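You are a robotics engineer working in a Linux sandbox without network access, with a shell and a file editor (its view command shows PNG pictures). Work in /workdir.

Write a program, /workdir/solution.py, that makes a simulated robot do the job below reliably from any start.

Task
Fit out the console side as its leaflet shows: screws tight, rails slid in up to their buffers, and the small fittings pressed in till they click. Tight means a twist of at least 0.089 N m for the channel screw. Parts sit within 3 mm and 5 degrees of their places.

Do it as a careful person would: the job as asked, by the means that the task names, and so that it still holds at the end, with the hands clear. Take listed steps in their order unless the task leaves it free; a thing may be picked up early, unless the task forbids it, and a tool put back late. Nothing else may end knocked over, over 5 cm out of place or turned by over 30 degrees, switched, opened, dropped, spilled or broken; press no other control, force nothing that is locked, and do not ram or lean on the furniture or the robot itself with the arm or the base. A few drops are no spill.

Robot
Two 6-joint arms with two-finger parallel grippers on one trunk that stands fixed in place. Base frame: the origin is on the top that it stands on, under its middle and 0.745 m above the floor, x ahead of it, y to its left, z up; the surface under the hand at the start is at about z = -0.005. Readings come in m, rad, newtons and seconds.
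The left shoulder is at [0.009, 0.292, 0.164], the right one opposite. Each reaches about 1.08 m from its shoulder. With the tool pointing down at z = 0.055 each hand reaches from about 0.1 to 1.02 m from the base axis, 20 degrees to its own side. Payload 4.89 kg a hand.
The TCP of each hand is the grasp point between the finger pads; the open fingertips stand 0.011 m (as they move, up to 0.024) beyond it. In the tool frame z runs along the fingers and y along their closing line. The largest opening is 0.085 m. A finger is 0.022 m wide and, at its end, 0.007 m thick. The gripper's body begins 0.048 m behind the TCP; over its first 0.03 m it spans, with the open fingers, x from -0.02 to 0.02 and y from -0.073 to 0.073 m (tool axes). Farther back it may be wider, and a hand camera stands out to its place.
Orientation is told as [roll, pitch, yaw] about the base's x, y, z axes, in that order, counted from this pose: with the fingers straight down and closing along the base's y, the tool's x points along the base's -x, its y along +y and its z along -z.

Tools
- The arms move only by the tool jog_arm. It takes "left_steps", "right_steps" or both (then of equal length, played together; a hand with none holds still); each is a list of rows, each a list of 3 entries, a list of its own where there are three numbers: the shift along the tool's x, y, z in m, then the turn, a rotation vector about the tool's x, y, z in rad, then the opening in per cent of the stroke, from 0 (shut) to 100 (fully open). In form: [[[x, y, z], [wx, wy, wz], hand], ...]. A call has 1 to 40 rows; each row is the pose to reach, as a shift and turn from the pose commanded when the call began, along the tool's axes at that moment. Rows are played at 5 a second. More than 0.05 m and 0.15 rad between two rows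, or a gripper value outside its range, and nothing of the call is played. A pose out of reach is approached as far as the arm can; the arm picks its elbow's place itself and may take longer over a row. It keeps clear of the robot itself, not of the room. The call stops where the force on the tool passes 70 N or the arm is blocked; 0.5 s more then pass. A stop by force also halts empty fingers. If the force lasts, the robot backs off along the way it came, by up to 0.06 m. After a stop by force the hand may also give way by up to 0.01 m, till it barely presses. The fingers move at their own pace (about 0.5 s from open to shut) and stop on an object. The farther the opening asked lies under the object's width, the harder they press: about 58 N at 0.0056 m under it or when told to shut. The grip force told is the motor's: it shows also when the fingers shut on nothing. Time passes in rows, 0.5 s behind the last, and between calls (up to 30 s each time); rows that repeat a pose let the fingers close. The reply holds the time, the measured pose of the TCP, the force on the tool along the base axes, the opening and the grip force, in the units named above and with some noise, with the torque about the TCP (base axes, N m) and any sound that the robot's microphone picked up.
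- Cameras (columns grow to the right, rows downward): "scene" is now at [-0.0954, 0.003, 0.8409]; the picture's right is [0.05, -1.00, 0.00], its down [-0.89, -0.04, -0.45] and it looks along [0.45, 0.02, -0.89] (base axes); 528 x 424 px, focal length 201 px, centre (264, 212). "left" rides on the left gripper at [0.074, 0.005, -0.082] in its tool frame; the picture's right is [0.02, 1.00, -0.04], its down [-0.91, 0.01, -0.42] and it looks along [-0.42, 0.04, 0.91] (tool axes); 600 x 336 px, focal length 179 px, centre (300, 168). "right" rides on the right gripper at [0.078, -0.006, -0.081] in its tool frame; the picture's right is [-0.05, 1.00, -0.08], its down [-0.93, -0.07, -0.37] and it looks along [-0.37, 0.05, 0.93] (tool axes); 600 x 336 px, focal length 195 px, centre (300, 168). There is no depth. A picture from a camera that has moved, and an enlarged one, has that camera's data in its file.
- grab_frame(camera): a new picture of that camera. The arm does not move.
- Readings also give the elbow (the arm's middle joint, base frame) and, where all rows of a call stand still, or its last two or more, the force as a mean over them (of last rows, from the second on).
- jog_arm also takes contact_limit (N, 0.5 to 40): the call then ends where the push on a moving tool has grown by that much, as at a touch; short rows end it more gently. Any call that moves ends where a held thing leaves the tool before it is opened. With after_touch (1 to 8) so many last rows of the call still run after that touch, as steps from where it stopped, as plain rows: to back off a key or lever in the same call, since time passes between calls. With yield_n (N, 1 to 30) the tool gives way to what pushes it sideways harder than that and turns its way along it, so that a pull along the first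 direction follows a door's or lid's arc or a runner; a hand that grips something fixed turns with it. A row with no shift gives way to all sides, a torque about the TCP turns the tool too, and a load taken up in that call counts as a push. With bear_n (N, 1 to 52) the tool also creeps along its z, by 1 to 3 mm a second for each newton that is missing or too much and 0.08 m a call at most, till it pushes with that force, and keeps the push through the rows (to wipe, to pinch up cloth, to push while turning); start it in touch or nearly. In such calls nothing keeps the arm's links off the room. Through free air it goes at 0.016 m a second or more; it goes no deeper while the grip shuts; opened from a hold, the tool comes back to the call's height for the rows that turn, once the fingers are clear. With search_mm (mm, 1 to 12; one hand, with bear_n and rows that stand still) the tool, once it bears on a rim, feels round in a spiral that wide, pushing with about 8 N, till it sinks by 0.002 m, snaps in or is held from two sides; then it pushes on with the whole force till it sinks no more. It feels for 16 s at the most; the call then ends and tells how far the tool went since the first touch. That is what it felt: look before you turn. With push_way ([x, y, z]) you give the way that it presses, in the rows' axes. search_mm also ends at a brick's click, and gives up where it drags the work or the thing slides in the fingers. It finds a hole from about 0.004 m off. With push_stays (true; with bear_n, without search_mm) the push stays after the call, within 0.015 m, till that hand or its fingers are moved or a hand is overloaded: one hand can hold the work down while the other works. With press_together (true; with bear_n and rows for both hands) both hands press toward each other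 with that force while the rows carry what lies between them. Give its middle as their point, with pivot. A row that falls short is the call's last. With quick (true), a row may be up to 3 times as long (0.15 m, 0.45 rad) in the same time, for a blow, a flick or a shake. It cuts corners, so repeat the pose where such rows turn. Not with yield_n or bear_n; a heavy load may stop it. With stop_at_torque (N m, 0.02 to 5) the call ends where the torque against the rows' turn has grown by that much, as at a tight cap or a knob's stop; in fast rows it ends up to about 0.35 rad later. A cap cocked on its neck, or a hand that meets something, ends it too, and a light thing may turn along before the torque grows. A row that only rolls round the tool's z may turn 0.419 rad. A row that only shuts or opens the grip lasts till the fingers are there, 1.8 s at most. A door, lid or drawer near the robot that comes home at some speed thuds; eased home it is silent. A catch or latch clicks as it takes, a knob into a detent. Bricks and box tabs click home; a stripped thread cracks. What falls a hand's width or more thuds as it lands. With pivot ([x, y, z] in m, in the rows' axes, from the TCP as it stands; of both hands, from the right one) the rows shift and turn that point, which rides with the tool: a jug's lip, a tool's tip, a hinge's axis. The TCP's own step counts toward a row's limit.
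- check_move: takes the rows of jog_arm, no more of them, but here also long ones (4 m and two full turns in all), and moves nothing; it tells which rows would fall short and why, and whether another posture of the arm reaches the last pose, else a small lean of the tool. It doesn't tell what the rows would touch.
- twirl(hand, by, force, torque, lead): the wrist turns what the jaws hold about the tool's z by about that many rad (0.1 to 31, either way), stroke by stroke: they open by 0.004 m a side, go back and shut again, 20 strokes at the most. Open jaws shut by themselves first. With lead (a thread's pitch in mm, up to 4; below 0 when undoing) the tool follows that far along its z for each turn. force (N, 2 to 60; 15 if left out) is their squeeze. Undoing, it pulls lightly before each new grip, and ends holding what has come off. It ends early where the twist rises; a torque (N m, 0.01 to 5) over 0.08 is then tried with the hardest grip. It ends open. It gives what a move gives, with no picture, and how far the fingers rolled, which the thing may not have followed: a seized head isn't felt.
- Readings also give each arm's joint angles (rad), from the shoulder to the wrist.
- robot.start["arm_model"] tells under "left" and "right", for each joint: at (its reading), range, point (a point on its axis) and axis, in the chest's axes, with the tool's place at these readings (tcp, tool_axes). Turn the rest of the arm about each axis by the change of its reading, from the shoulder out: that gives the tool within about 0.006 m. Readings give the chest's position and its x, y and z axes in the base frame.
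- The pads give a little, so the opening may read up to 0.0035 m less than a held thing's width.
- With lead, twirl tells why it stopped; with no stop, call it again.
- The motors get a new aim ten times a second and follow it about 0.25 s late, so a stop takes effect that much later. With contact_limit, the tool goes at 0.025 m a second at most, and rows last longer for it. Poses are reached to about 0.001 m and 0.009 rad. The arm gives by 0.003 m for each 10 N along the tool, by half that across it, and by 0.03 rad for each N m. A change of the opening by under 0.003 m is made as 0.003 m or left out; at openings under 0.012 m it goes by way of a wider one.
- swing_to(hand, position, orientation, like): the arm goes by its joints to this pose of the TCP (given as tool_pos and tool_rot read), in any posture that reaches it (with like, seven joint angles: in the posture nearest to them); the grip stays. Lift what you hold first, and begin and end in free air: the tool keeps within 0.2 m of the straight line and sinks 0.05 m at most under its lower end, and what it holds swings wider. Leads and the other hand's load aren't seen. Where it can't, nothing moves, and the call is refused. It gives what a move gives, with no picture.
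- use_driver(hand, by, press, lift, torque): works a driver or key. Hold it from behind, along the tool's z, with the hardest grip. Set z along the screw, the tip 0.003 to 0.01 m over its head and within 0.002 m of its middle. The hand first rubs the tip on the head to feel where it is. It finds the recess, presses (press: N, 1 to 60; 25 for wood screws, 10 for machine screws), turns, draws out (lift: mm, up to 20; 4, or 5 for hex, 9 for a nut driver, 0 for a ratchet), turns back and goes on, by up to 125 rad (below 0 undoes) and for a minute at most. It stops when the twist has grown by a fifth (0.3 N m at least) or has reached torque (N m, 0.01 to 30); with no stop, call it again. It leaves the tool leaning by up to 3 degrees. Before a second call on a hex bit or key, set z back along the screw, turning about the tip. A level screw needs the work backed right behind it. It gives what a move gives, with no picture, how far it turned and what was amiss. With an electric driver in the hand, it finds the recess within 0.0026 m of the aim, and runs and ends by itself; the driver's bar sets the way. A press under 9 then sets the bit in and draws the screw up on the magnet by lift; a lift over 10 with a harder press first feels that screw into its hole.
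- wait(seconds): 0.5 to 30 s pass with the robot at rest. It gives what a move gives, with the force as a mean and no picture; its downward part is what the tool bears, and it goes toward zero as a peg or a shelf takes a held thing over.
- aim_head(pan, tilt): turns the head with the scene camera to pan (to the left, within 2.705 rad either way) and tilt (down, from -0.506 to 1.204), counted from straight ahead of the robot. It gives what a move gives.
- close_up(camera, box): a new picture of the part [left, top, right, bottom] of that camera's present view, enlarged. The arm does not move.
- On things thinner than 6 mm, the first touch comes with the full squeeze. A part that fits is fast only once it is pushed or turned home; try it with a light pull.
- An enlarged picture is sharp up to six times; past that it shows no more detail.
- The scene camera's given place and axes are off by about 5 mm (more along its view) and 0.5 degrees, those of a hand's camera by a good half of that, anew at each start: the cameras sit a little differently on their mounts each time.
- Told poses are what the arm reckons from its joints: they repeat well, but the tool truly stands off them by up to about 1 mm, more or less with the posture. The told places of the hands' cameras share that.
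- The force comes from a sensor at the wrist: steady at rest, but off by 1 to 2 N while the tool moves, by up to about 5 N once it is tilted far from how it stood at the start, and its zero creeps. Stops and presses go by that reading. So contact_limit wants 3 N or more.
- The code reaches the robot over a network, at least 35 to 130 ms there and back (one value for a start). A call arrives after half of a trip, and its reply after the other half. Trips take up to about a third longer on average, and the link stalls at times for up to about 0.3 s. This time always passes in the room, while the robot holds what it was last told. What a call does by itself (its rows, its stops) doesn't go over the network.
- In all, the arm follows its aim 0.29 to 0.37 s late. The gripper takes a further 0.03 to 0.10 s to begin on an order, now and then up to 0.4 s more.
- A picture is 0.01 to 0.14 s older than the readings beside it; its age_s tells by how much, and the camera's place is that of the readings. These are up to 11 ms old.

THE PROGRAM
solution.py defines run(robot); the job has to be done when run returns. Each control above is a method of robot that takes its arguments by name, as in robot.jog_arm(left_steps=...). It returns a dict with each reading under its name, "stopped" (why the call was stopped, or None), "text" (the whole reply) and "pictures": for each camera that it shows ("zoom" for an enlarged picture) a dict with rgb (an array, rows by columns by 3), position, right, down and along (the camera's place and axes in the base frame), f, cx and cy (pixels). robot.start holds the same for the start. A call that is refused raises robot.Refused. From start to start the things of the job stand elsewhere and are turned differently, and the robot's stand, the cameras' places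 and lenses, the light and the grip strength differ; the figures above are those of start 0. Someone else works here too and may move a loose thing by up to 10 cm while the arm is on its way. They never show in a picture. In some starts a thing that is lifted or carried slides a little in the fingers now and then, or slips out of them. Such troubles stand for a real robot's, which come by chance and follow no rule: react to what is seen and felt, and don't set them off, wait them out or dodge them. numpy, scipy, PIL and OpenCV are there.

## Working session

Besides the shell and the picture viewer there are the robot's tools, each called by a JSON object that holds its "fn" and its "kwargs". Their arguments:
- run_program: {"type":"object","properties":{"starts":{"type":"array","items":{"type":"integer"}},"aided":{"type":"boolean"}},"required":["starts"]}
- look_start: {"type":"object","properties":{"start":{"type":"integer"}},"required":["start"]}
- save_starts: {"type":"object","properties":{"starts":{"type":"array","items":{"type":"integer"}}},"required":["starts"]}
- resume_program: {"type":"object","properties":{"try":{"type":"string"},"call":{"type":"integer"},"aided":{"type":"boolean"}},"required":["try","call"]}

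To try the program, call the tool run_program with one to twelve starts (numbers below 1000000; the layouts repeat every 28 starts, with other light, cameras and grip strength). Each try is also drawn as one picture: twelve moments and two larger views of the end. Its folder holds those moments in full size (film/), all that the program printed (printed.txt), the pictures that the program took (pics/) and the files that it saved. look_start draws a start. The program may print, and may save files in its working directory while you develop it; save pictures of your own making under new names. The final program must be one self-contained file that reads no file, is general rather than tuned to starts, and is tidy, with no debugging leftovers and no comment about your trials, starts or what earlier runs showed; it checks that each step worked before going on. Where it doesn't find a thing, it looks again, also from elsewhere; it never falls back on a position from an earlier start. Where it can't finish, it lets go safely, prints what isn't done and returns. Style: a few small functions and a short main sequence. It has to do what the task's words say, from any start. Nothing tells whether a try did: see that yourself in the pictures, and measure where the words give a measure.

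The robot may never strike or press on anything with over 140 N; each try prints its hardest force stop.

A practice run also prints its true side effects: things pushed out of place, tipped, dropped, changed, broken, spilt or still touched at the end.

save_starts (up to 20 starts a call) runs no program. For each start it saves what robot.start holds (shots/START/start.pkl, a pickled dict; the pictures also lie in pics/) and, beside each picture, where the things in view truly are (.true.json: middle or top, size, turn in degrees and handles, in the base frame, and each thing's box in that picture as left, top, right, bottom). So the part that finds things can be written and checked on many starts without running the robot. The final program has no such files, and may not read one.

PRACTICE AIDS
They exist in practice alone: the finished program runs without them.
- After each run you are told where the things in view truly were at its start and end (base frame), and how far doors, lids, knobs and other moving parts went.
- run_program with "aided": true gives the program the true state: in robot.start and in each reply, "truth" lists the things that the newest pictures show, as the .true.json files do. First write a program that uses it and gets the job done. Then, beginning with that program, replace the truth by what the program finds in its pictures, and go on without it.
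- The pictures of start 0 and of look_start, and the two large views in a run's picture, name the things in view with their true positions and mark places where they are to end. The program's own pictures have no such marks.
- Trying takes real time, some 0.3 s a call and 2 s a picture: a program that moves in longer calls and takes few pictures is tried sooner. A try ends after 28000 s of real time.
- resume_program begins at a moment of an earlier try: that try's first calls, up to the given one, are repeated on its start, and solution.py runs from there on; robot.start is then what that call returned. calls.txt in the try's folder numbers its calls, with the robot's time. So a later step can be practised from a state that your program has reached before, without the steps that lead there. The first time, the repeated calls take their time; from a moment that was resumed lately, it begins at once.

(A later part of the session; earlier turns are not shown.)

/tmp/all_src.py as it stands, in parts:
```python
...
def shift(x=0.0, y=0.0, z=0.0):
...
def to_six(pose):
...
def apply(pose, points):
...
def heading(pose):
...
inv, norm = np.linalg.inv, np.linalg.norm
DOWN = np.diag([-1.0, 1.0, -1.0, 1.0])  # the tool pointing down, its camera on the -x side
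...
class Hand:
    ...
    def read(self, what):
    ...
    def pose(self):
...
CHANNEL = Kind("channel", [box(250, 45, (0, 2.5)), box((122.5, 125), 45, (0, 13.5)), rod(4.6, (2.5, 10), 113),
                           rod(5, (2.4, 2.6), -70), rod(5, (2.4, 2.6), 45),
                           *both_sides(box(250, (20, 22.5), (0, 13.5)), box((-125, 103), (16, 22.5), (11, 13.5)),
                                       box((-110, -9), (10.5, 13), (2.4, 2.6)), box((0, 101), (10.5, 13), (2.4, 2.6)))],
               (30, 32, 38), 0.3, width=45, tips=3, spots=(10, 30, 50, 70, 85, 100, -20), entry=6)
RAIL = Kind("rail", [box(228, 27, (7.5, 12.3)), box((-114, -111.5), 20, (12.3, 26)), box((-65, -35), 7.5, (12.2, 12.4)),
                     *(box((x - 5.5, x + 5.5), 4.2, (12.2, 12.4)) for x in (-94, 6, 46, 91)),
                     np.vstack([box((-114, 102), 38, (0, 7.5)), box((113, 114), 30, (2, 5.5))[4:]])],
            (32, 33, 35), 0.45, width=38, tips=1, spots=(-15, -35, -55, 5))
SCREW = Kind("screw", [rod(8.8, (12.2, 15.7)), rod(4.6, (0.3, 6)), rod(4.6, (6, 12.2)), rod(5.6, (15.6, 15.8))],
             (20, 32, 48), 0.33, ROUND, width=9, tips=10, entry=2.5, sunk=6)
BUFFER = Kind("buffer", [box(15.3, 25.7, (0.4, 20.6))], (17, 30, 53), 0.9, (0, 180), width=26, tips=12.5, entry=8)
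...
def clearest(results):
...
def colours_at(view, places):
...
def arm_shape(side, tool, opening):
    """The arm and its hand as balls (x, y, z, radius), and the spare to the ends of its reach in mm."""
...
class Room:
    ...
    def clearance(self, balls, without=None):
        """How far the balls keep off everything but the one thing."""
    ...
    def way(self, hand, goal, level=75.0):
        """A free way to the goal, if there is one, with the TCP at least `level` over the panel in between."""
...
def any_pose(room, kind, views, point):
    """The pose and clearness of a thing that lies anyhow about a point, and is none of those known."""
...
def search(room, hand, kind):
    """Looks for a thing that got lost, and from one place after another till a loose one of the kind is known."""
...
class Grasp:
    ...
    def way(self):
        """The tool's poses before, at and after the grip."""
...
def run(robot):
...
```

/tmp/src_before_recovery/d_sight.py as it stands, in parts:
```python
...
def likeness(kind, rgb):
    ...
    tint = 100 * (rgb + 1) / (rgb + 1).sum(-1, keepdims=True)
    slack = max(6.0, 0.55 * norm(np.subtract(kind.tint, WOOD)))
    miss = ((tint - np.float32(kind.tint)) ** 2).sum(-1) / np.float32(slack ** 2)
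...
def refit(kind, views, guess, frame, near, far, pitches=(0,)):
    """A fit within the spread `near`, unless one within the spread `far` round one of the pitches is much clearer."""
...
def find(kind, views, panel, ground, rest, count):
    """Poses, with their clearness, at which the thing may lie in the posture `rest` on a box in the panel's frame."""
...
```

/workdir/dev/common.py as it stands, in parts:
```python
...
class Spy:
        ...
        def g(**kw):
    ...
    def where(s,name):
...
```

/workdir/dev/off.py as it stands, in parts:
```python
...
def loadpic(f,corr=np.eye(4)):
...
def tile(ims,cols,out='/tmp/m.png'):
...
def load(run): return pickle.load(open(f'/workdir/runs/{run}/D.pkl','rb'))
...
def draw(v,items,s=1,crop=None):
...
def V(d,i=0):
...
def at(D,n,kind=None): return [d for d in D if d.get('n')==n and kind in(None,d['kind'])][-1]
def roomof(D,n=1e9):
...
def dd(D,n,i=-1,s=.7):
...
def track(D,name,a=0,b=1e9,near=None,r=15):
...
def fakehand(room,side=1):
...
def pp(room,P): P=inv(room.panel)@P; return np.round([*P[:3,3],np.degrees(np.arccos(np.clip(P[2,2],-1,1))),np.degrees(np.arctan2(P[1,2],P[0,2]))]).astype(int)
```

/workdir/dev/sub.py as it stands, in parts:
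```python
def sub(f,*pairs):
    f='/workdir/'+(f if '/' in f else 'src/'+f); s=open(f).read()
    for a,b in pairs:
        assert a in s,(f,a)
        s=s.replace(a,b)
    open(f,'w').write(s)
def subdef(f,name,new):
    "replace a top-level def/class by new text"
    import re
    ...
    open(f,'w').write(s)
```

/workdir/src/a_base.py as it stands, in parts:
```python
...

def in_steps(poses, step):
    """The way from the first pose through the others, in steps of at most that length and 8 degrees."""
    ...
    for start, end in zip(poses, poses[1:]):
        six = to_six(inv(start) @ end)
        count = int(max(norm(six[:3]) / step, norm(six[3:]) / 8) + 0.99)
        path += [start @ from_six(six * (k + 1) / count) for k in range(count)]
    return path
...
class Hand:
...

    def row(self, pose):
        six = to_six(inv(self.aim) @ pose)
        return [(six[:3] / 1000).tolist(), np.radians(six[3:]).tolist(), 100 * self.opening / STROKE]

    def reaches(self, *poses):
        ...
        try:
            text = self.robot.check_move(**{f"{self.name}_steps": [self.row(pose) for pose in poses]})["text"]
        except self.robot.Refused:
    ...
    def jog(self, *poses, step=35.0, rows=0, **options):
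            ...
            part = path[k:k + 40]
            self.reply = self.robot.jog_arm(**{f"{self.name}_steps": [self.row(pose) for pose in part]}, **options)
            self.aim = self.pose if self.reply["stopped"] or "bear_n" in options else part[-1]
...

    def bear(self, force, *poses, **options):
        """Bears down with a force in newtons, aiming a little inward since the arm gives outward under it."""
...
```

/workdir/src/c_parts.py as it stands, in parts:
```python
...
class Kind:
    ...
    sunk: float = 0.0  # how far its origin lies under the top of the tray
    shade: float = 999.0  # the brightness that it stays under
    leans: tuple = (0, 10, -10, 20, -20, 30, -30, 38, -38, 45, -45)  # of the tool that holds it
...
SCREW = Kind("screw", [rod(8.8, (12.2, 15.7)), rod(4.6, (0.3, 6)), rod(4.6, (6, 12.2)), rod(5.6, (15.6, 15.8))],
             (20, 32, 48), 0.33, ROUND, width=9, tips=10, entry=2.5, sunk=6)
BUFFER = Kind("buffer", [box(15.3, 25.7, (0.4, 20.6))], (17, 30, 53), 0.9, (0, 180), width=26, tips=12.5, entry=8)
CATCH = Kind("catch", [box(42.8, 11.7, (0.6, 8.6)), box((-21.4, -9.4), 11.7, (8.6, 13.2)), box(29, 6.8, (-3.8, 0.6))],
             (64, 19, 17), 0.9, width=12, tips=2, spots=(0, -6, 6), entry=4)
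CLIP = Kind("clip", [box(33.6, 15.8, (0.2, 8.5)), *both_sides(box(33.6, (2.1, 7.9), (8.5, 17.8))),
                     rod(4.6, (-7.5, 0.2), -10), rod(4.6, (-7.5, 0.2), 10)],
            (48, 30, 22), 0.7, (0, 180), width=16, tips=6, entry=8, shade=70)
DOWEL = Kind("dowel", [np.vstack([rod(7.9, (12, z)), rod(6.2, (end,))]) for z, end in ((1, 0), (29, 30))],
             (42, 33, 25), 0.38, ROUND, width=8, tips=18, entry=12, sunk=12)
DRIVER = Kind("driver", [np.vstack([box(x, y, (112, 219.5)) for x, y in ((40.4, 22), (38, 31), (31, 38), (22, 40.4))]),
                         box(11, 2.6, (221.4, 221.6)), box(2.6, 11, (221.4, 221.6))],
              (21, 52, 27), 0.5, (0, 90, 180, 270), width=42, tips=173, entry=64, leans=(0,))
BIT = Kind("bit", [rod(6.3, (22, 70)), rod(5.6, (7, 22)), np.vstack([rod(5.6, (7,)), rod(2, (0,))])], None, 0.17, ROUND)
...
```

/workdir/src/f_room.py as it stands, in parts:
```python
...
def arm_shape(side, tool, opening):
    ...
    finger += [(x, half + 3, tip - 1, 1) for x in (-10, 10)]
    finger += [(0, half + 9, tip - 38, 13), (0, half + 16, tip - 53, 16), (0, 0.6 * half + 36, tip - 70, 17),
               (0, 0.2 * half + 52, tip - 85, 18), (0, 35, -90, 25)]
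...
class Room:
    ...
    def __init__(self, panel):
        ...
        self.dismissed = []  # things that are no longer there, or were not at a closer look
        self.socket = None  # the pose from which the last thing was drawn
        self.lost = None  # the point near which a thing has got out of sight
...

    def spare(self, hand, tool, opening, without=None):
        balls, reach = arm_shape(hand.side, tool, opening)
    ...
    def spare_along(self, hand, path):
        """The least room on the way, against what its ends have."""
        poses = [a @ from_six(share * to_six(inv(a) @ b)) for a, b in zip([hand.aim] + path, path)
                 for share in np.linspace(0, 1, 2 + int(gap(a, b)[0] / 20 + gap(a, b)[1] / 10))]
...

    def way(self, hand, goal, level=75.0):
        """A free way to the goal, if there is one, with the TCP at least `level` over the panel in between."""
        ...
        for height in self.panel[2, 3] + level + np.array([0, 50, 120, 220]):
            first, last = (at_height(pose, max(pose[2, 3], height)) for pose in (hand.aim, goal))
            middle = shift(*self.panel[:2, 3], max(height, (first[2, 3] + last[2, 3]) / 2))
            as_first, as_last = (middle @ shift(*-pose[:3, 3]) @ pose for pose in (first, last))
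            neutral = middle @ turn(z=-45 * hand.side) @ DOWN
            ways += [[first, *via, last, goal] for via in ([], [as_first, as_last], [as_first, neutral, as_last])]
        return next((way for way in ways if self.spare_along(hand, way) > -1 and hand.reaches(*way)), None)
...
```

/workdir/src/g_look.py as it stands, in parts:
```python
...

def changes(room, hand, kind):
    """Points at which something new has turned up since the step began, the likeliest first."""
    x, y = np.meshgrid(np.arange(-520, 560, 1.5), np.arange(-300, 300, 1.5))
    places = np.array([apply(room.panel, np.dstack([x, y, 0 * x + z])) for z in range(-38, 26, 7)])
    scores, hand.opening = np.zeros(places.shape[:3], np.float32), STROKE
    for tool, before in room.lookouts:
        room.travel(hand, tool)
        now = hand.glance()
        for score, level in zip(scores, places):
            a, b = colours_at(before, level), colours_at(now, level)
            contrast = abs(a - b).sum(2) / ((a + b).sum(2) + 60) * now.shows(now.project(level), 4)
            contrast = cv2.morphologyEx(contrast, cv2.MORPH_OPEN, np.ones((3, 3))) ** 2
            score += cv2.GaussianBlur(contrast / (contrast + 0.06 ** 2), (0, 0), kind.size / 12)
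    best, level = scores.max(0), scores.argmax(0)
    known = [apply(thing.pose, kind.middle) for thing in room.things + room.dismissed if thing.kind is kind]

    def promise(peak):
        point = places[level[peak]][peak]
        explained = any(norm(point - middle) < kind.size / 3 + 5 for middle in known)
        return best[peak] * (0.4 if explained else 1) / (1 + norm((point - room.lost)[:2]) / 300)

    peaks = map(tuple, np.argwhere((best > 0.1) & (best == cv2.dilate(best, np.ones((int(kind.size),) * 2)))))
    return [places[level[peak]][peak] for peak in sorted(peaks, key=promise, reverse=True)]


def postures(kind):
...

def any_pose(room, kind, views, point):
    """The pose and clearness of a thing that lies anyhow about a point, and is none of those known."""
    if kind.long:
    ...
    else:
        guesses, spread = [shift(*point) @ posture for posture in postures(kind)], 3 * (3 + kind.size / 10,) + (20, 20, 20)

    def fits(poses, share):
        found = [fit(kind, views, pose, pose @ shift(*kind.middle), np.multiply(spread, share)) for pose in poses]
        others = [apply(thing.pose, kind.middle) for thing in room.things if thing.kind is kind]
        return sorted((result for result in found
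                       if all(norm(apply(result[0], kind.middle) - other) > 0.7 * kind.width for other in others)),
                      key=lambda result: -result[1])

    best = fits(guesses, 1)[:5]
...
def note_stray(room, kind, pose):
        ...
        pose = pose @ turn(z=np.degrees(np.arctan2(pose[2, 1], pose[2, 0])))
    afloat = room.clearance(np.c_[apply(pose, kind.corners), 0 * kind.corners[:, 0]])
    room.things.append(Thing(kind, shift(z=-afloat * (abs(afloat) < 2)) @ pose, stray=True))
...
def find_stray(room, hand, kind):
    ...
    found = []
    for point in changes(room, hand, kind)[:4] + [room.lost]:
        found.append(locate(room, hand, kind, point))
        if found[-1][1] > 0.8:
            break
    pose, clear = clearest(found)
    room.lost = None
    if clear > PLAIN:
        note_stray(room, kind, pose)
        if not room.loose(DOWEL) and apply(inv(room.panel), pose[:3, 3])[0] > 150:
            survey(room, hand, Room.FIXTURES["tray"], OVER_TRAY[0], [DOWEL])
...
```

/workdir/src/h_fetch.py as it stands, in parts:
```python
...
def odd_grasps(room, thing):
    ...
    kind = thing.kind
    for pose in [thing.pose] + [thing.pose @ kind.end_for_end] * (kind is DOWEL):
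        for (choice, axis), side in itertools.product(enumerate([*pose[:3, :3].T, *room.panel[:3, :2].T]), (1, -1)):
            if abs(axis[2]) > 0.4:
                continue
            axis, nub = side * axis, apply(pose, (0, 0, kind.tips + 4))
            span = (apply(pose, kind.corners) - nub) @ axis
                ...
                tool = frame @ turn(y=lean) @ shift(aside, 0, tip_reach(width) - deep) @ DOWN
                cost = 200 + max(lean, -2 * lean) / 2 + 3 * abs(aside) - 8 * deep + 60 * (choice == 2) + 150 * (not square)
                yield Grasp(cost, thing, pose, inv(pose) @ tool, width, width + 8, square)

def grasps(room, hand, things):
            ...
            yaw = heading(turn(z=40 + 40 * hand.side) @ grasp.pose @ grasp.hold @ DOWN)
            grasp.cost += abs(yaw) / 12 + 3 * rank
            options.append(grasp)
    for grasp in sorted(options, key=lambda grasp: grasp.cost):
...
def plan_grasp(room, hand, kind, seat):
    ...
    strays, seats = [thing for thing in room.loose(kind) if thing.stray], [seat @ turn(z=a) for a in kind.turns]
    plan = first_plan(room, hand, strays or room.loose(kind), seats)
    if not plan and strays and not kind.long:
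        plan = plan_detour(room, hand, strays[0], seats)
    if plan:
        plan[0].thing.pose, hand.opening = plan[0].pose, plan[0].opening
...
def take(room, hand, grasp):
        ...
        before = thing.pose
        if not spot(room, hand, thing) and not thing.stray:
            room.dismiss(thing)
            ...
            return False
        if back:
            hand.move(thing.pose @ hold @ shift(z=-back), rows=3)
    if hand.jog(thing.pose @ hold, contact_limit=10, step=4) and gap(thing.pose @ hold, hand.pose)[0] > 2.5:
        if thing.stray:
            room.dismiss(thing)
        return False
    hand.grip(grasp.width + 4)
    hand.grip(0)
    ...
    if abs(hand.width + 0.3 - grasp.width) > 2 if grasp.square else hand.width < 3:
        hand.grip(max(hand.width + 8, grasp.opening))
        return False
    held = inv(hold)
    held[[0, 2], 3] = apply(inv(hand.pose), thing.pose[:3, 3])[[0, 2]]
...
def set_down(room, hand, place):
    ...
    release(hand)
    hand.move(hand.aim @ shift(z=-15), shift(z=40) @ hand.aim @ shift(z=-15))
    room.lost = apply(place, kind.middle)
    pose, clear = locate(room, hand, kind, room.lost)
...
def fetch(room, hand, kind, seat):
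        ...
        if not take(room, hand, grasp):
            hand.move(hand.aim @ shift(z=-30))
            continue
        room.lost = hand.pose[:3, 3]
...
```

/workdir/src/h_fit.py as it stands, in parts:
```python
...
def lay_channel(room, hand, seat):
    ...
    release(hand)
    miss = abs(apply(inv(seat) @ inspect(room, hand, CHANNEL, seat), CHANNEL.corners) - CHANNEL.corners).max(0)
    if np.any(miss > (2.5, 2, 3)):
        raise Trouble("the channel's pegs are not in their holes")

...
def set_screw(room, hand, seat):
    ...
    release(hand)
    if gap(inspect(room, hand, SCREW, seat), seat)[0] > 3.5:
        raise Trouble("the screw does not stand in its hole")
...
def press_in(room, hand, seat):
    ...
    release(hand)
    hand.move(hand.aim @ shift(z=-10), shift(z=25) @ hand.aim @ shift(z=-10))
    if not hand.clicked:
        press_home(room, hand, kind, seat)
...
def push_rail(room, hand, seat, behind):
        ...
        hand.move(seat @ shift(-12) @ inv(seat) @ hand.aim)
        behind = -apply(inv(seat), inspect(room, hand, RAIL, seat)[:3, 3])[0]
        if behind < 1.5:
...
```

```bash
cd /workdir && cat > /tmp/e.py <<'E'
exec(open('dev/sub.py').read())
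sub('c_parts.py',("    shade: float = 999.0","    slack: float = 6.0  # how far its tint may be off, at the least\n    shade: float = 999.0"),
 ("(20, 32, 48)","(20, 33, 47)"),("(64, 19, 17)","(63, 21, 16)"),("(48, 30, 22), 0.7, (0, 180), width=16, tips=6, entry=8, shade=70","(47, 31, 22), 0.7, (0, 180), width=16, tips=6, entry=8, slack=7.5, shade=70"),
 ("(42, 33, 25), 0.38, ROUND, width=8, tips=18, entry=12, sunk=12","(43, 34, 23), 0.38, ROUND, width=8, tips=18, entry=12, sunk=12, slack=8.5"),("(21, 52, 27)","(23, 49, 28)"))
sub('d_sight.py',("max(6.0, 0.55","max(kind.slack, 0.55"))
E
python3 /tmp/e.py; cat > /tmp/a.py <<'E'
exec(open('dev/off.py').read())
import os, multiprocessing as mp
def one(run):
    D=load(run); T=[];F=[];S=[]
    for d in D:
        if d['tag']=='spot' and d['kind']=='dowel' and abs(d['guess'][2,2])>.95:
            P,q=refit(DOWEL,[V(d)],d['guess'],d['frame'],*d['spread']); l=apply(inv(roomof(D).panel),P[:3,3]); g=apply(inv(roomof(D).panel),d['guess'][:3,3])
            (T if abs(g[1]+115)<6 and abs((g[0]+5)%40-20)<6 else F).append(round(q,2))
        if d['tag']=='find' and d['kind']=='dowel' and len(S)<2:
            R=find(DOWEL,[V(d,i) for i in range(len(d['v']))],d['PN'],d['grounds'],d['rest'],d['count'])
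            L=[(apply(inv(d['PN']),P[:3,3]),q) for P,q in R]; ok=lambda l:abs(l[1]+115)<4 and abs((l[0]+5)%40-20)<4
            S.append((sorted(round(float(q),1) for l,q in L if ok(l)),max([round(float(q),2) for l,q in L if not ok(l)]+[0])))
    return run[:3]+run[9:],sorted(T)[:4],sorted(F)[-4:],S
with mp.Pool(2) as p:
    for r in p.map(one,['049_start11','042_start7','046_start16','046_start15','034_start5','042_start10']): print(*r)
E
python3 /tmp/a.py
```

```text
04911 [0.55, 0.6, 0.63, 0.66] [0.49, 0.5, 0.65, 0.68] [([0.5, 0.5, 0.5, 0.5, 0.6, 0.6], 0.39), ([0.5, 0.5, 0.5, 0.5, 0.6, 0.6], 0.4)]
0427 [0.73, 0.75, 0.77, 0.84] [] [([0.4, 0.5, 0.6, 0.7, 0.9, 1.0], 0.72), ([0.4, 0.5, 0.6, 0.7, 0.7, 0.9], 0.72)]
04616 [0.7, 0.78, 0.8, 0.81] [0.75, 0.76, 0.76, 0.77] [([0.5, 0.5, 0.7, 0.8, 0.9, 0.9], 0.58), ([0.5, 0.5, 0.7, 0.8, 0.8, 0.9], 0.52)]
04615 [0.51, 0.63, 0.7, 0.73] [0.74, 0.74, 1.06, 1.15] [([0.2, 0.4, 0.4, 0.5, 0.6, 0.8, 0.9], 0.36), ([0.2, 0.4, 0.4, 0.5, 0.6, 0.7, 0.9], 0.34)]
0345 [0.33, 0.34, 0.34, 0.34] [0.39, 0.46, 0.55, 0.57] [([0.5, 0.6, 0.7, 0.7, 0.7, 0.7], 0.53), ([0.5, 0.6, 0.7, 0.7, 0.7, 0.8], 0.53)]
04210 [0.88, 1.05, 1.07, 1.1] [] [([0.5, 0.6, 0.6, 0.6, 0.6, 0.6], 0.44), ([0.2, 0.5, 0.6, 0.6, 0.6, 0.6, 0.6], 0.51)]
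```

```bash
cd /workdir; cat > /tmp/a.py <<'E'
exec(open('dev/off.py').read())
D=load('049_start6'); PN=roomof(D).panel; S=set()
for d in D:
    if d.get('n',0)>738 and d.get('T'):
        for t in d['T']:
            if t['name']=='fluted dowel':
                h=(*apply(inv(PN),1000*np.array(t['centre'])).round(0).tolist(),t['tilt'])
                if h not in S and abs(h[1]+115)>3: S.add(h); print(d['n'],h)
E
python3 /tmp/a.py; grep CHANGES runs/049_start6/log.txt | tail -12; ls runs/049_start6/pics | wc -l; ls runs/049_start6/film
```

```text
#267 CHANGES [227 -39 -24] [244 -70 -38] [-56 -36 4] [298 -70 -38]
#404 CHANGES [181 -15 -24] [47 -48 -38] [31 70 -10] [86 135 -3]
#427 CHANGES [221 6 -24] [181 -15 -24] [104 166 -38] [161 87 -38]
#465 CHANGES [221 8 -24] [181 -15 -24] [324 298 11] [106 171 -38]
#503 CHANGES [221 8 -24] [181 -15 -24] [324 298 11] [18 82 -38]
#541 CHANGES [221 8 -24] [181 -15 -24] [116 160 -24] [88 136 -3]
#665 CHANGES [343 -57 -38] [251 298 4] [142 291 -10] [311 299 -38]
#751 CHANGES [140 -56 -38] [194 -6 -24] [172 -69 -38] [26 76 -17]
#822 CHANGES [190 -15 -24] [-28 292 -31] [47 -45 -31] [124 134 18]
#842 CHANGES [173 -15 -17] [341 252 -38] [149 290 -3] [391 299 25]
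#881 CHANGES [191 -14 -24] [54 57 -17] [86 -27 25] [246 24 -17]
#975 CHANGES [269 -106 -31] [191 -15 -24] [-8 75 -24] [48 70 -24]
488
00_0s.png
01_32s.png
02_77s.png
03_146s.png
04_229s.png
05_335s.png
06_540s.png
07_772s.png
08_955s.png
09_1122s.png
10_1382s.png
11_1578s.png
```

View /workdir/runs/049_start6/film.png

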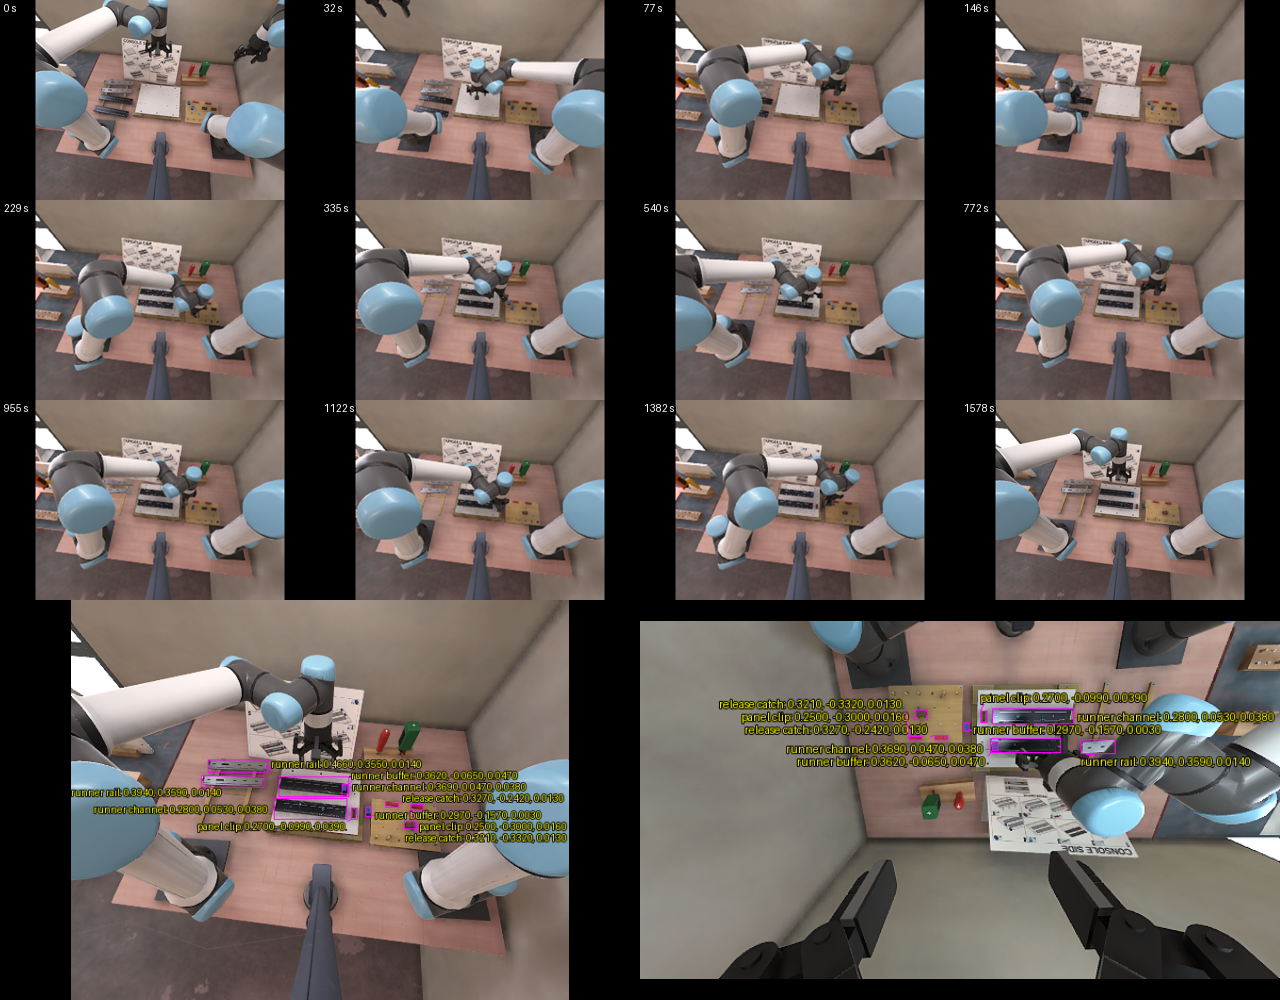

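```bash
cd /workdir && grep -n grab_frame runs/049_start6/calls.txt | sed -n '1,200p' | awk -F: '$1>700 && $1<760' | cut -c1-100; ls runs/049_start6/pics | grep -v zoom | grep png | tr '\n' ' ' | tail -c 900; grep -n grab_frame runs/049_start11/calls.txt | awk -F: '$1>150 && $1<205' | cut -c1-100;  ls runs/049_start11/pics | grep -v zoom | grep png | head -20 | tr '\n' ' '
```

```text
709:709 1137.0 s grab_frame
712:712 1139.2 s grab_frame
715:715 1141.8 s grab_frame
745:745 1183.5 s grab_frame
748:748 1186.0 s grab_frame
751:751 1189.0 s grab_frame
ht.png 029_right.png 033_right.png 036_scene.png 043_left.png 047_left.png 050_left.png 054_left.png 057_left.png 061_left.png 064_left.png 068_left.png 087_left.png 091_left.png 094_left.png 1027_left.png 1030_left.png 1033_left.png 1106_left.png 1109_left.png 1112_left.png 173_left.png 176_left.png 180_left.png 206_left.png 209_left.png 212_left.png 293_left.png 296_left.png 299_left.png 408_left.png 411_left.png 414_left.png 439_left.png 442_left.png 445_left.png 463_left.png 466_left.png 469_left.png 503_left.png 506_left.png 509_left.png 543_left.png 546_left.png 549_left.png 582_left.png 585_left.png 588_left.png 679_left.png 682_left.png 685_left.png 710_left.png 713_left.png 716_left.png 762_left.png 765_left.png 768_left.png 799_left.png 802_left.png 805_left.png 871_left.png 874_left.png 877_left.png 892_left.png 895_left.png 898_left.png 932_left.png 935_left.png 938_left.png 166:166 222.3 s grab_frame
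169:169 224.5 s grab_frame
172:172 227.1 s grab_frame
196:196 252.3 s grab_frame
199:199 254.9 s grab_frame
202:202 257.9 s grab_frame
000_left.png 000_right.png 000_scene.png 001_scene.png 008_right.png 012_right.png 015_right.png 019_right.png 022_right.png 026_right.png 029_right.png 033_right.png 036_scene.png 043_left.png 047_left.png 050_left.png 054_left.png 057_left.png 061_left.png 064_left.png 
```

```bash
cd /workdir && cat > /tmp/a.py <<'E'
exec(open('dev/off.py').read())
import re
def glances(run):
    # picture number of each grab_frame call of the left hand
    L=sorted((int(re.search(r'(\d+)_left.png',f).group(1)),f) for f in glob.glob(f'runs/{run}/pics/*_left.png'))
    C=[int(l.split()[0]) for l in open(f'runs/{run}/calls.txt') if 'grab_frame' in l]
    return dict(zip(C[::-1],[f for _,f in L][::-1]))
ims=[]
for run,a,b in (('049_start6',709,745),('049_start6',712,748),('049_start11',166,196),('049_start11',172,202)):
    G=glances(run); A,B=loadpic(G[a]),loadpic(G[b]); print(G[a][-14:],G[b][-14:],to_six(inv(A.told)@B.told))
    ims+=[B.rgb.astype(np.uint8),np.clip(128+3*(B.rgb-A.rgb),0,255).astype(np.uint8)]
tile(ims,2)
E
python3 /tmp/a.py; sed -n '/^def glances/,/return dict/p' /tmp/a.py >> dev/off.py; sed -i '1s/.*/import glob,json,pickle,sys,time,re/' dev/off.py
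```

```text
s/762_left.png s/799_left.png [-0.56 -0.11 -1.27 -0.22 -0.03 -0.08]
s/765_left.png s/802_left.png [ 0.08  0.03 -0.42 -0.2  -0.05 -0.07]
s/190_left.png s/223_left.png [-0.9   0.1   0.01  0.07  0.07  0.74]
s/197_left.png s/229_left.png [-0.2   1.67  0.35 -0.01  0.18  0.26]
```

View /tmp/m.png

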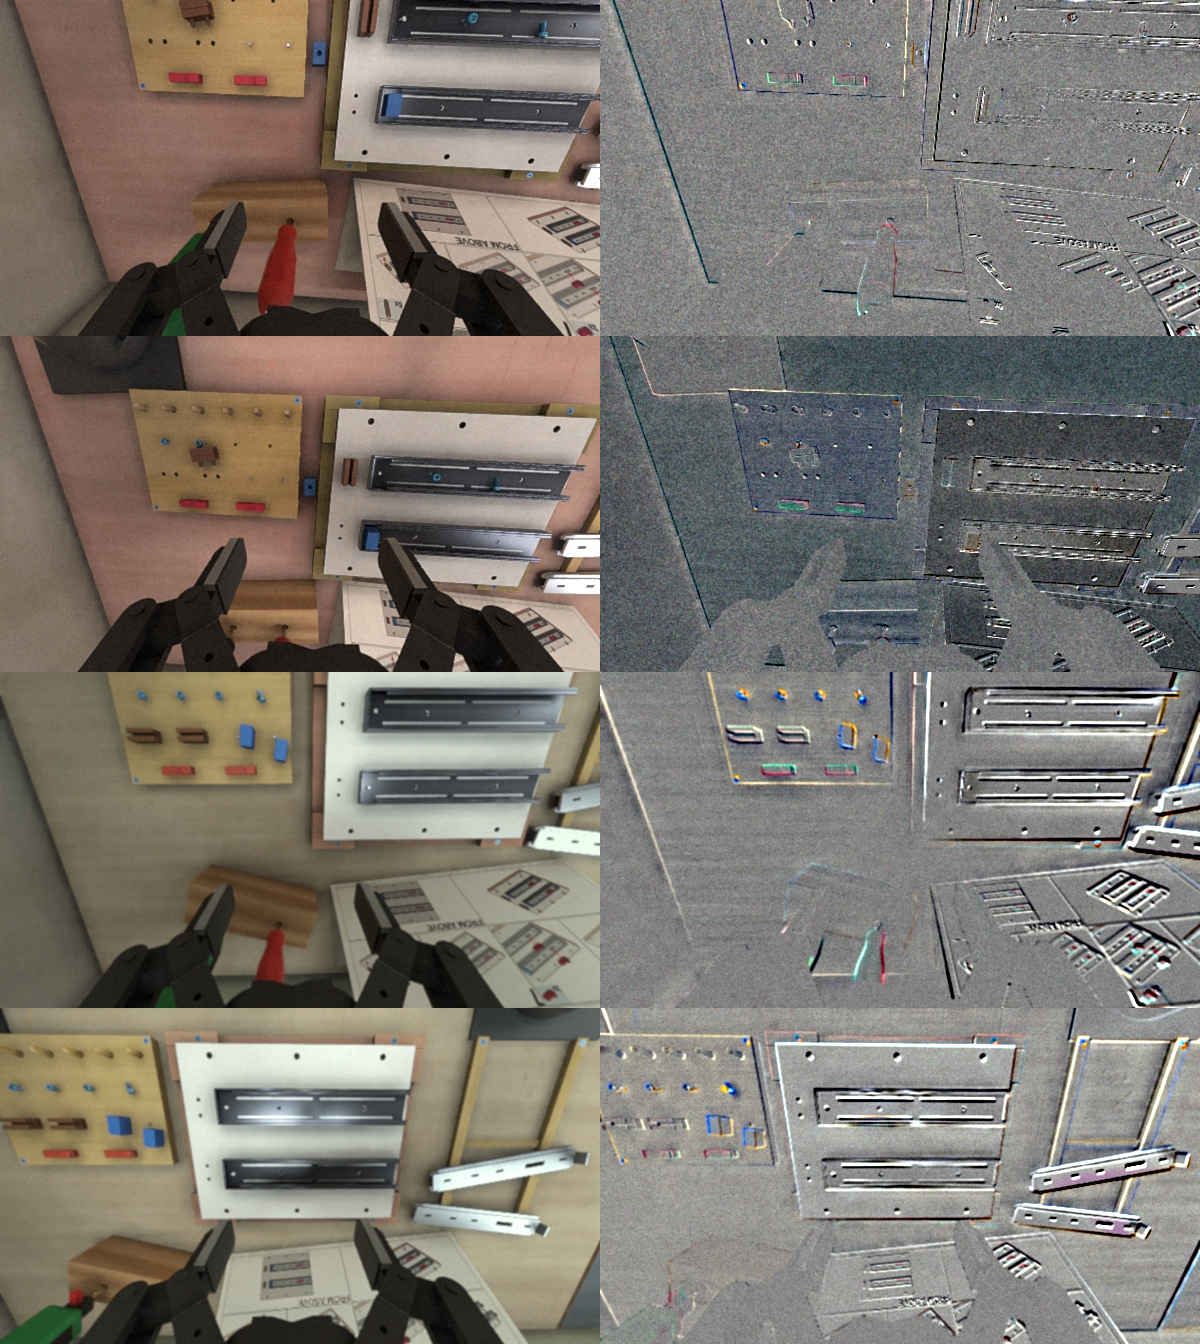

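```bash
cd /workdir; cat > /tmp/a.py <<'E'
exec(open('dev/off.py').read())
D=load('049_start11'); room=roomof(D,317); d=at(D,317); L=d['L']; print(pp(room,L@DOWN), (inv(room.panel)@L)[:3,0])
T=L@shift(z=1)
balls,reach=arm_shape(1,T,17)
c=[room.clearance(b[None],[t for t in room.things if t.kind is SCREW and t.pose[2,2]<.9][0] if 0 else None) for b in balls]
for i in np.argsort(c)[:6]: print(i,round(c[i],1),apply(inv(T),balls[i,:3]).round(0),apply(inv(room.panel),balls[i,:3]).round(0),balls[i,3])
for t in room.things:
    if t.kind in (BUFFER,CHANNEL): print(t.kind.name,pp(room,t.pose))
track(D,'runner buffer',60,1000)
tile([dd(D,315,s=1),dd(D,317,s=1)],2)
E
python3 /tmp/a.py | head -24
```

```text
[213 -57   3  59 135] [ 0.36 -0.36  0.86]
36 6.8 [   0.    0. -100.] [154.   4.  54.] 47.0
29 7.2 [ -0. -24. -29.] [214. -22.  17.] 16.0
23 7.4 [-10. -12.  23.] [232. -60. -18.] 1.0
22 7.4 [-10.  12.  23.] [216. -76. -18.] 1.0
11 8.7 [ -7. -12.  20.] [232. -59. -14.] 3.5
10 8.7 [-7. 11. 20.] [216. -75. -14.] 3.5
buffer [210  -5 -26   0   0]
buffer [256 -22 -26   0   0]
channel [-21 -45   0   0   0]
channel [-21  45   0   0   0]
63 [(210.8, -4.7, -15.7, -99.0, 0), (255.9, -22.5, -15.7, -98.0, 0)]
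```

```bash
cd /workdir && sed -n '207,219p' runs/049_start6/calls.txt | cut -c1-160; cat > /tmp/a.py <<'E'
exec(open('dev/off.py').read())
D=load('049_start6'); room=roomof(D,207); L=[d for d in D if d['tag']=='spot' and d['n']<=207][-1]['L']
cal=[d for d in D if d['tag']=='cal'][1]; G=glances('049_start6'); k=[c for c in G if 140<c<156][::-1]; print(k)
goal=loadpic(G[k[0]]).told@inv(cal['m'])
h=fakehand(room); h.aim=L@shift(z=-30); h.opening=85; h.load=None
print(heading(h.aim@DOWN),heading(goal@DOWN),pp(room,h.aim@DOWN),pp(room,goal@DOWN))
sa=room.spare_along
def f(hand,way): r=sa(hand,way); print(len(way),round(r,1),end='; '); return -9
room.spare_along=f; room.way(h,goal)
E
python3 /tmp/a.py | head -24
```

```text
207 296.9 s jog_arm
208 297.8 s jog_arm
209 298.0 s check_move
210 298.1 s check_move
211 298.2 s check_move
212 298.3 s check_move
213 299.4 s wait
214 300.8 s jog_arm
215 301.0 s check_move
216 301.1 s check_move
217 301.3 s check_move
218 301.4 s check_move
219 302.4 s wait
[149, 152, 155]
176.5855924593197 -0.060984865264774084 [-57 -41  70  15 -90] [185 116 164  10  92]
3 -11.2; 5 -9.2; 6 25.9; 3 -11.2; 5 -9.2; 6 25.9; 3 -11.2; 5 -9.2; 6 25.9; 3 -11.2; 5 -9.2; 6 25.9; 
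```

```bash
cd /workdir; cat > /tmp/a.py <<'E'
exec(open('dev/off.py').read())
D=load('049_start6'); ims=[]
for n in (984,890):
    d=[d for d in D if d['tag']=='any' and d['n']==n][0]; room=roomof(D,n); vs=[V(d,i) for i in range(len(d['v']))]
    P,q=any_pose(room,DOWEL,vs,d['point']); print(n,q,pp(room,P))
    ims+=[draw(v,[(DOWEL,P)],s=.7) for v in vs]
tile(ims,3)
E
python3 /tmp/a.py | head -24
```

```text
984 0.406695135525967 [ 273 -127  -41   55  150]
890 0.9617830679526701 [197 -30 -22  88  92]
```

View /tmp/m.png

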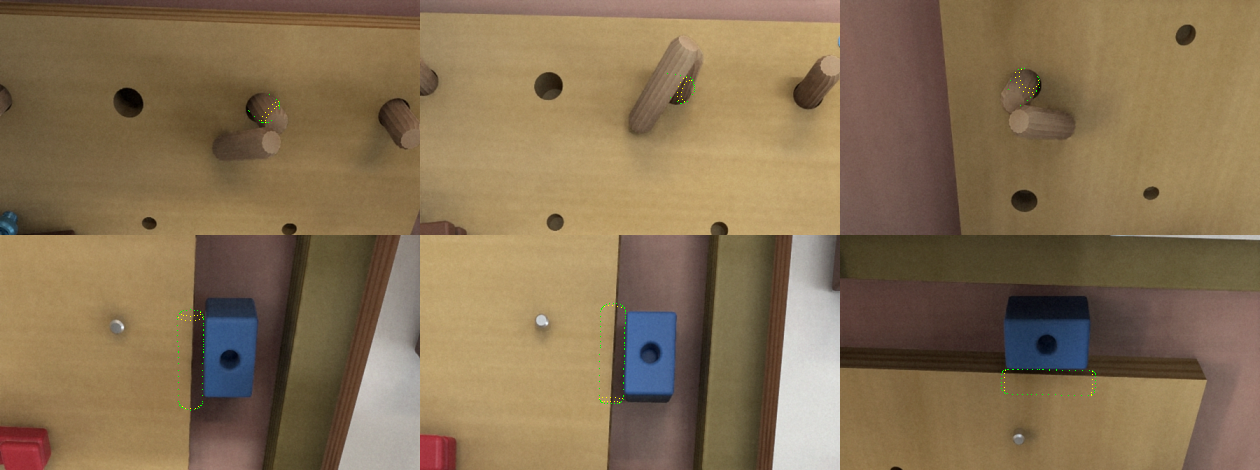

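```bash
cd /workdir && cp -r src bak/src_ctx7a && cat > /tmp/e.py <<'E'
exec(open('dev/sub.py').read())
sub('a_base.py',
('''def in_steps(poses, step):''','''def blend(a, b, share):
    return a @ from_six(share * to_six(inv(a) @ b))


def in_steps(poses, step):'''),
('''        six = to_six(inv(start) @ end)
        count = int(max(norm(six[:3]) / step, norm(six[3:]) / 8) + 0.99)
        path += [start @ from_six(six * (k + 1) / count) for k in range(count)]''',
'''        count = int(max(np.divide(gap(start, end), (step, 8))) + 0.99)
        path += [blend(start, end, (k + 1) / count) for k in range(count)]'''),
('''    def row(self, pose):
        six = to_six(inv(self.aim) @ pose)
        return [(six[:3] / 1000).tolist(), np.radians(six[3:]).tolist(), 100 * self.opening / STROKE]
''','''    def steps(self, poses):
        """The poses as rows for this arm, with turns that run on past half a circle."""
        rows, way = [], np.zeros(3)
        for six in (to_six(inv(self.aim) @ pose) for pose in poses):
            other_way = six[3:] * (1 - 360 / max(norm(six[3:]), 1e-9))
            way = other_way if norm(other_way - way) < norm(six[3:] - way) else six[3:]
            rows.append([(six[:3] / 1000).tolist(), np.radians(way).tolist(), 100 * self.opening / STROKE])
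        return {f"{self.name}_steps": rows}
'''),
('''check_move(**{f"{self.name}_steps": [self.row(pose) for pose in poses]})''','check_move(**self.steps(poses))'),
('''jog_arm(**{f"{self.name}_steps": [self.row(pose) for pose in part]}, **options)''','jog_arm(**self.steps(part), **options)'),
('''    def bear(self, force,''','''    def back_off(self):
        """Draws the fingers back and up, as far as the arm can."""
        back = self.aim @ shift(z=-15)
        self.jog(back, shift(z=25) @ back, rows=2)
        if gap(self.aim, self.pose)[0] > 2:
            self.aim = self.pose

    def bear(self, force,'''))
sub('f_room.py',
('''    finger += [(0, half + 9,''','''    finger += [(x, y, tip - z, 7) for x in (-13, 13) for y, z in ((half + 6, 44), (half + 15, 44), (0.6 * half + 10, 60))]
    finger += [(0, half + 9,'''),
('''        self.socket = None''','''        self.misses = []  # grasps that did not get their thing
        self.socket = None'''),
('[a @ from_six(share * to_six(inv(a) @ b)) for','[blend(a, b, share) for'),
('''    def way(self, hand, goal, level=75.0):''','''    def above(self, hand, pose, neutral):
        """A pose as high as the neutral one: straight over the pose, or else as little as may be toward the neutral."""
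        tops = [blend(at_height(pose, max(pose[2, 3], neutral[2, 3])), neutral, share) for share in (0, 0.1, 0.2, 0.4)]
        return next((top for top in tops if self.spare(hand, top, hand.opening) > 0), tops[0])

    def way(self, hand, goal, level=75.0):'''),
('''            first, last = (at_height(pose, max(pose[2, 3], height)) for pose in (hand.aim, goal))
            middle = shift(*self.panel[:2, 3], max(height, (first[2, 3] + last[2, 3]) / 2))
            as_first, as_last = (middle @ shift(*-pose[:3, 3]) @ pose for pose in (first, last))
            neutral = middle @ turn(z=-45 * hand.side) @ DOWN
''','''            neutral = shift(*self.panel[:2, 3], height) @ turn(z=-45 * hand.side) @ DOWN
            first, last = (self.above(hand, pose, neutral) for pose in (hand.aim, goal))
            middle = shift(*self.panel[:2, 3], (first[2, 3] + last[2, 3]) / 2)
            as_first, neutral, as_last = (middle @ shift(*-pose[:3, 3]) @ pose for pose in (first, neutral, last))
'''),
('''    def spare(self, hand''','''    def afloat(self, kind, pose):
        """How far a thing at this pose keeps off everything else."""
        return self.clearance(np.c_[apply(pose, kind.corners), 0 * kind.corners[:, 0]])

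    def spare(self, hand'''))
subdef('g_look.py','changes','''def changes(room, hand, kind):
    """Points at which something new has turned up since the step began, and its socket: the likeliest first."""
    x, y = np.meshgrid(np.arange(-520, 560, 1.5), np.arange(-300, 300, 1.5))
    ground = np.max([np.where((x > low[0]) & (x < high[0]) & (y > low[1]) & (y < high[1]), high[2], -500)
                     for low, high in Room.FIXTURES.values()], axis=0)
    places = np.array([apply(room.panel, np.dstack([x, y, ground + z])) for z in (5, 12, 19, 26)])
    scores, hand.opening = np.zeros(places.shape[:3], np.float32), STROKE
    for tool, before in room.lookouts:
        room.travel(hand, tool)
        now = hand.glance()
        for score, level in zip(scores, places):
            a, b = colours_at(before, level), colours_at(now, level)
            contrast = abs(a - b).sum(2) / ((a + b).sum(2) + 60) * now.shows(now.project(level), 4)
            contrast = cv2.morphologyEx(contrast, cv2.MORPH_OPEN, np.ones((3, 3))) ** 2
            score += cv2.GaussianBlur(contrast / (contrast + 0.06 ** 2), (0, 0), kind.size / 12)
    best, level = scores.max(0), scores.argmax(0)
    peaks = map(tuple, np.argwhere((best > 0.1) & (best == cv2.dilate(best, np.ones((int(kind.size),) * 2)))))
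    known = [apply(thing.pose, kind.middle) for thing in room.things + room.dismissed if thing.kind is kind]
    points = [(places[level[peak]][peak], best[peak]) for peak in peaks]
    points = [(point, score * (0.4 if any(norm(point - middle) < kind.size / 3 + 5 for middle in known) else 1))
              for point, score in points] + [(apply(room.socket, kind.middle), 0.45)]
    points.sort(key=lambda spot: -spot[1] / (1 + norm((spot[0] - room.lost)[:2]) / 200))
    if DEBUG: return points
    return [point for point, _ in points]
''')
sub('g_look.py',
('''        guesses, spread = [shift(*point) @ posture for posture in postures(kind)], 3 * (3 + kind.size / 10,) + (20, 20, 20)
''','''        offsets = [(0, 0, 0), (0, 0, 8)] + [(6, 0, 3), (-6, 0, 3), (0, 6, 3), (0, -6, 3)] * (kind is DOWEL)
        guesses = [shift(*point + offset) @ posture for offset in offsets for posture in postures(kind)]
        spread = 3 * (3 + kind.size / 10,) + (20, 20, 20)
'''),
('''        others = [apply(thing.pose, kind.middle) for thing in room.things if thing.kind is kind]
        return sorted((result for result in found
                       if all(norm(apply(result[0], kind.middle) - other) > 0.7 * kind.width for other in others)),
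                      key=lambda result: -result[1])
''','''        return sorted((result for result in found if can_lie(room, kind, result[0])), key=lambda result: -result[1])
'''),
('''def any_pose(''','''def can_lie(room, kind, pose):
    """Whether a thing at this pose is none of those known, and is not sunk in anything but a hole."""
    others = [apply(thing.pose, kind.middle) for thing in room.things if thing.kind is kind]
    sunk = kind.entry if abs(pose[2, 2]) > 0.95 and not kind.long else 0
    return (all(norm(apply(pose, kind.middle) - other) > 0.7 * kind.width for other in others)
            and Room(room.panel).afloat(kind, pose) > -4 - sunk)


def any_pose('''),
('''anyhow about a point, and is none of those known."""''','''anyhow about a point."""'''),
('afloat = room.clearance(np.c_[apply(pose, kind.corners), 0 * kind.corners[:, 0]])','afloat = room.afloat(kind, pose)'),
('''    for point in changes(room, hand, kind)[:4] + [room.lost]:
        found.append(locate(room, hand, kind, point))
        if found[-1][1] > 0.8:
            break
    pose, clear = clearest(found)
    room.lost = None
    if clear > PLAIN:
        note_stray(room, kind, pose)
''','''    for point in changes(room, hand, kind)[:5] + [room.lost]:
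        pose, clear = locate(room, hand, kind, point)
        if clear > FAINT:
            misses = sum(norm(apply(pose, kind.middle) - apply(miss.pose, kind.middle)) < 10 for miss in room.misses)
            found.append((pose, clear * 0.8 ** misses))
        if clearest(found)[1] > 0.85:
            break
    pose, room.lost = clearest(found)[0], None
    if found:
        note_stray(room, kind, pose)
'''))
sub('h_fetch.py',
('''    for pose in [thing.pose] + [thing.pose @ kind.end_for_end] * (kind is DOWEL):
''','''    poses = [thing.pose] + [thing.pose @ kind.end_for_end] * (kind is DOWEL)
    levels = [kind.tips + 4] + [kind.middle[2], kind.bounds[0][2] + 4] * thing.stray
    for pose, (rank, level) in itertools.product(poses, enumerate(levels)):
'''),
('apply(pose, (0, 0, kind.tips + 4))','apply(pose, (0, 0, level))'),
('''                cost = 200 + max(lean, -2 * lean) / 2 + 3 * abs(aside) - 8 * deep + 60 * (choice == 2) + 150 * (not square)
''','''                cost = (200 + max(lean, -2 * lean) / 2 + 3 * abs(aside) - 8 * deep
                        + 30 * rank + 60 * (choice == 2) + 150 * (not square))
'''),
('''            grasp.cost += abs(yaw) / 12 + 3 * rank
''','''            alike = [abs(miss.pose @ miss.hold - grasp.pose @ grasp.hold).max(0) < (0.3, 0.3, 0.3, 8) for miss in room.misses]
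            grasp.cost += abs(yaw) / 12 + 3 * rank + 300 * sum(map(all, alike))
'''),
('''        if not spot(room, hand, thing) and not thing.stray:''','''        if not (spot(room, hand, thing) or thing.stray or kind is DOWEL):  # of these, the grip tells'''),
('''        if back:
            hand.move(thing.pose @ hold @ shift(z=-back), rows=3)
    if hand.jog(thing.pose @ hold, contact_limit=10, step=4) and gap(thing.pose @ hold, hand.pose)[0] > 2.5:
        if thing.stray:
            room.dismiss(thing)
        return False
''','''        touched = hand.jog(thing.pose @ hold @ shift(z=-back), contact_limit=10, step=4.5, rows=2 * bool(back))
        if touched and gap(thing.pose @ hold, hand.pose)[0] > 2.5:
            room.misses.append(grasp)
            if thing.stray:
                room.dismiss(thing)
            return False
'''),
('''        hand.grip(max(hand.width + 8, grasp.opening))
''','''        hand.grip(max(hand.width + 8, grasp.opening))
        room.misses.append(grasp)
'''),
('''    hand.move(hand.aim @ shift(z=-15), shift(z=40) @ hand.aim @ shift(z=-15))
''','    hand.back_off()\n'),
('''            hand.move(hand.aim @ shift(z=-30))
''','            hand.back_off()\n'),
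('''    plan = first_plan(room, hand, strays or room.loose(kind), seats)
    if not plan and strays and not kind.long:
        plan = plan_detour(room, hand, strays[0], seats)
''','''    others = [thing for thing in room.loose(kind) if not thing.stray]
    plan = strays and (first_plan(room, hand, strays, seats) or not kind.long and plan_detour(room, hand, strays[0], seats))
    plan = plan or others and first_plan(room, hand, others, seats)
'''))
sub('h_fit.py',
('''    hand.move(hand.aim @ shift(z=-10), shift(z=25) @ hand.aim @ shift(z=-10))
''','    hand.back_off()\n'),
('''        hand.move(hand.aim @ shift(z=-30))
''','        hand.back_off()\n'))
subdef('h_fit.py','inspect','''def inspect(room, hand, kind, seat, slack):
    """Backs off from a part just put in and looks at it, from more sides if it seems off its seat by over the slack.

    Gives how far off it is along each axis.
    """
    hand.back_off()
    spread = (12, 4, 0, 0, 0, 2) if kind is RAIL else (4, 4, 5, 0, 2, 3) if kind.long else (0, 0.6, 10, 0, 0, 0)
    frame, views = seat if kind.long else shift(*seat[:3, 3]) @ turn(z=heading(hand.pose)), []
    for yaws in (None, (-45, 0, -90), (45, -135, 90)):
        if yaws:
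            room.face(hand, seat[:3, 3], 200, (30, 20, 40), yaws)
        views.append(room.look(hand, apply(seat, kind.corners), 15))
        pose, clear = refit(kind, views, seat, frame, np.multiply(spread, 0.15), spread)
        miss = abs(apply(inv(seat) @ pose, kind.corners) - kind.corners).max(0)
        if clear > PLAIN and (np.all(miss < slack) or len(views) == 3):
            return miss
    raise Trouble(f"the {kind.name} is not in its place")
''')
sub('h_fit.py',
('''    miss = abs(apply(inv(seat) @ inspect(room, hand, CHANNEL, seat), CHANNEL.corners) - CHANNEL.corners).max(0)
    if np.any(miss > (2.5, 2, 3)):
''','''    if inspect(room, hand, CHANNEL, seat, 2).max() > 2.7:
'''),
('gap(inspect(room, hand, SCREW, seat), seat)[0] > 3.5','inspect(room, hand, SCREW, seat, 3.5).max() > 3.5'),
('behind = -apply(inv(seat), inspect(room, hand, RAIL, seat)[:3, 3])[0]','behind = inspect(room, hand, RAIL, seat, (1.5, 5, 5))[0]'))
E
python3 /tmp/e.py; grep -n "hand.row\|\.row(" dev/t6.py dev/common.py dev/log.py src/*.py | cut -c1-80; grep -h "inspect rail\|inspect channel" runs/046_*/log.txt | awk '{print $3,$5,$6,$7,$9,$10}' | tr -d '[]' | awk '{k=$1; for(i=2;i<=6;i++){if($i>M[k,i])M[k,i]=$i; if($i<m[k,i])m[k,i]=$i}} END{split("rail channel",K," "); for(j in K){k=K[j]; printf k; for(i=2;i<=6;i++) printf " [%s %s]",m[k,i],M[k,i]; print ""}}'
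```

```text
dev/t6.py:6:        rows=[hand.row(p) for p in path[:k+3]]
rail [-6.2 1.0] [-0.4 4.8] [ ] [ ] [-0.2 1.1]
channel [-0.6 2.5] [-0.4 1.8] [-1.3 5.2] [-0.4 0.2] [-0.3 0.2]
```

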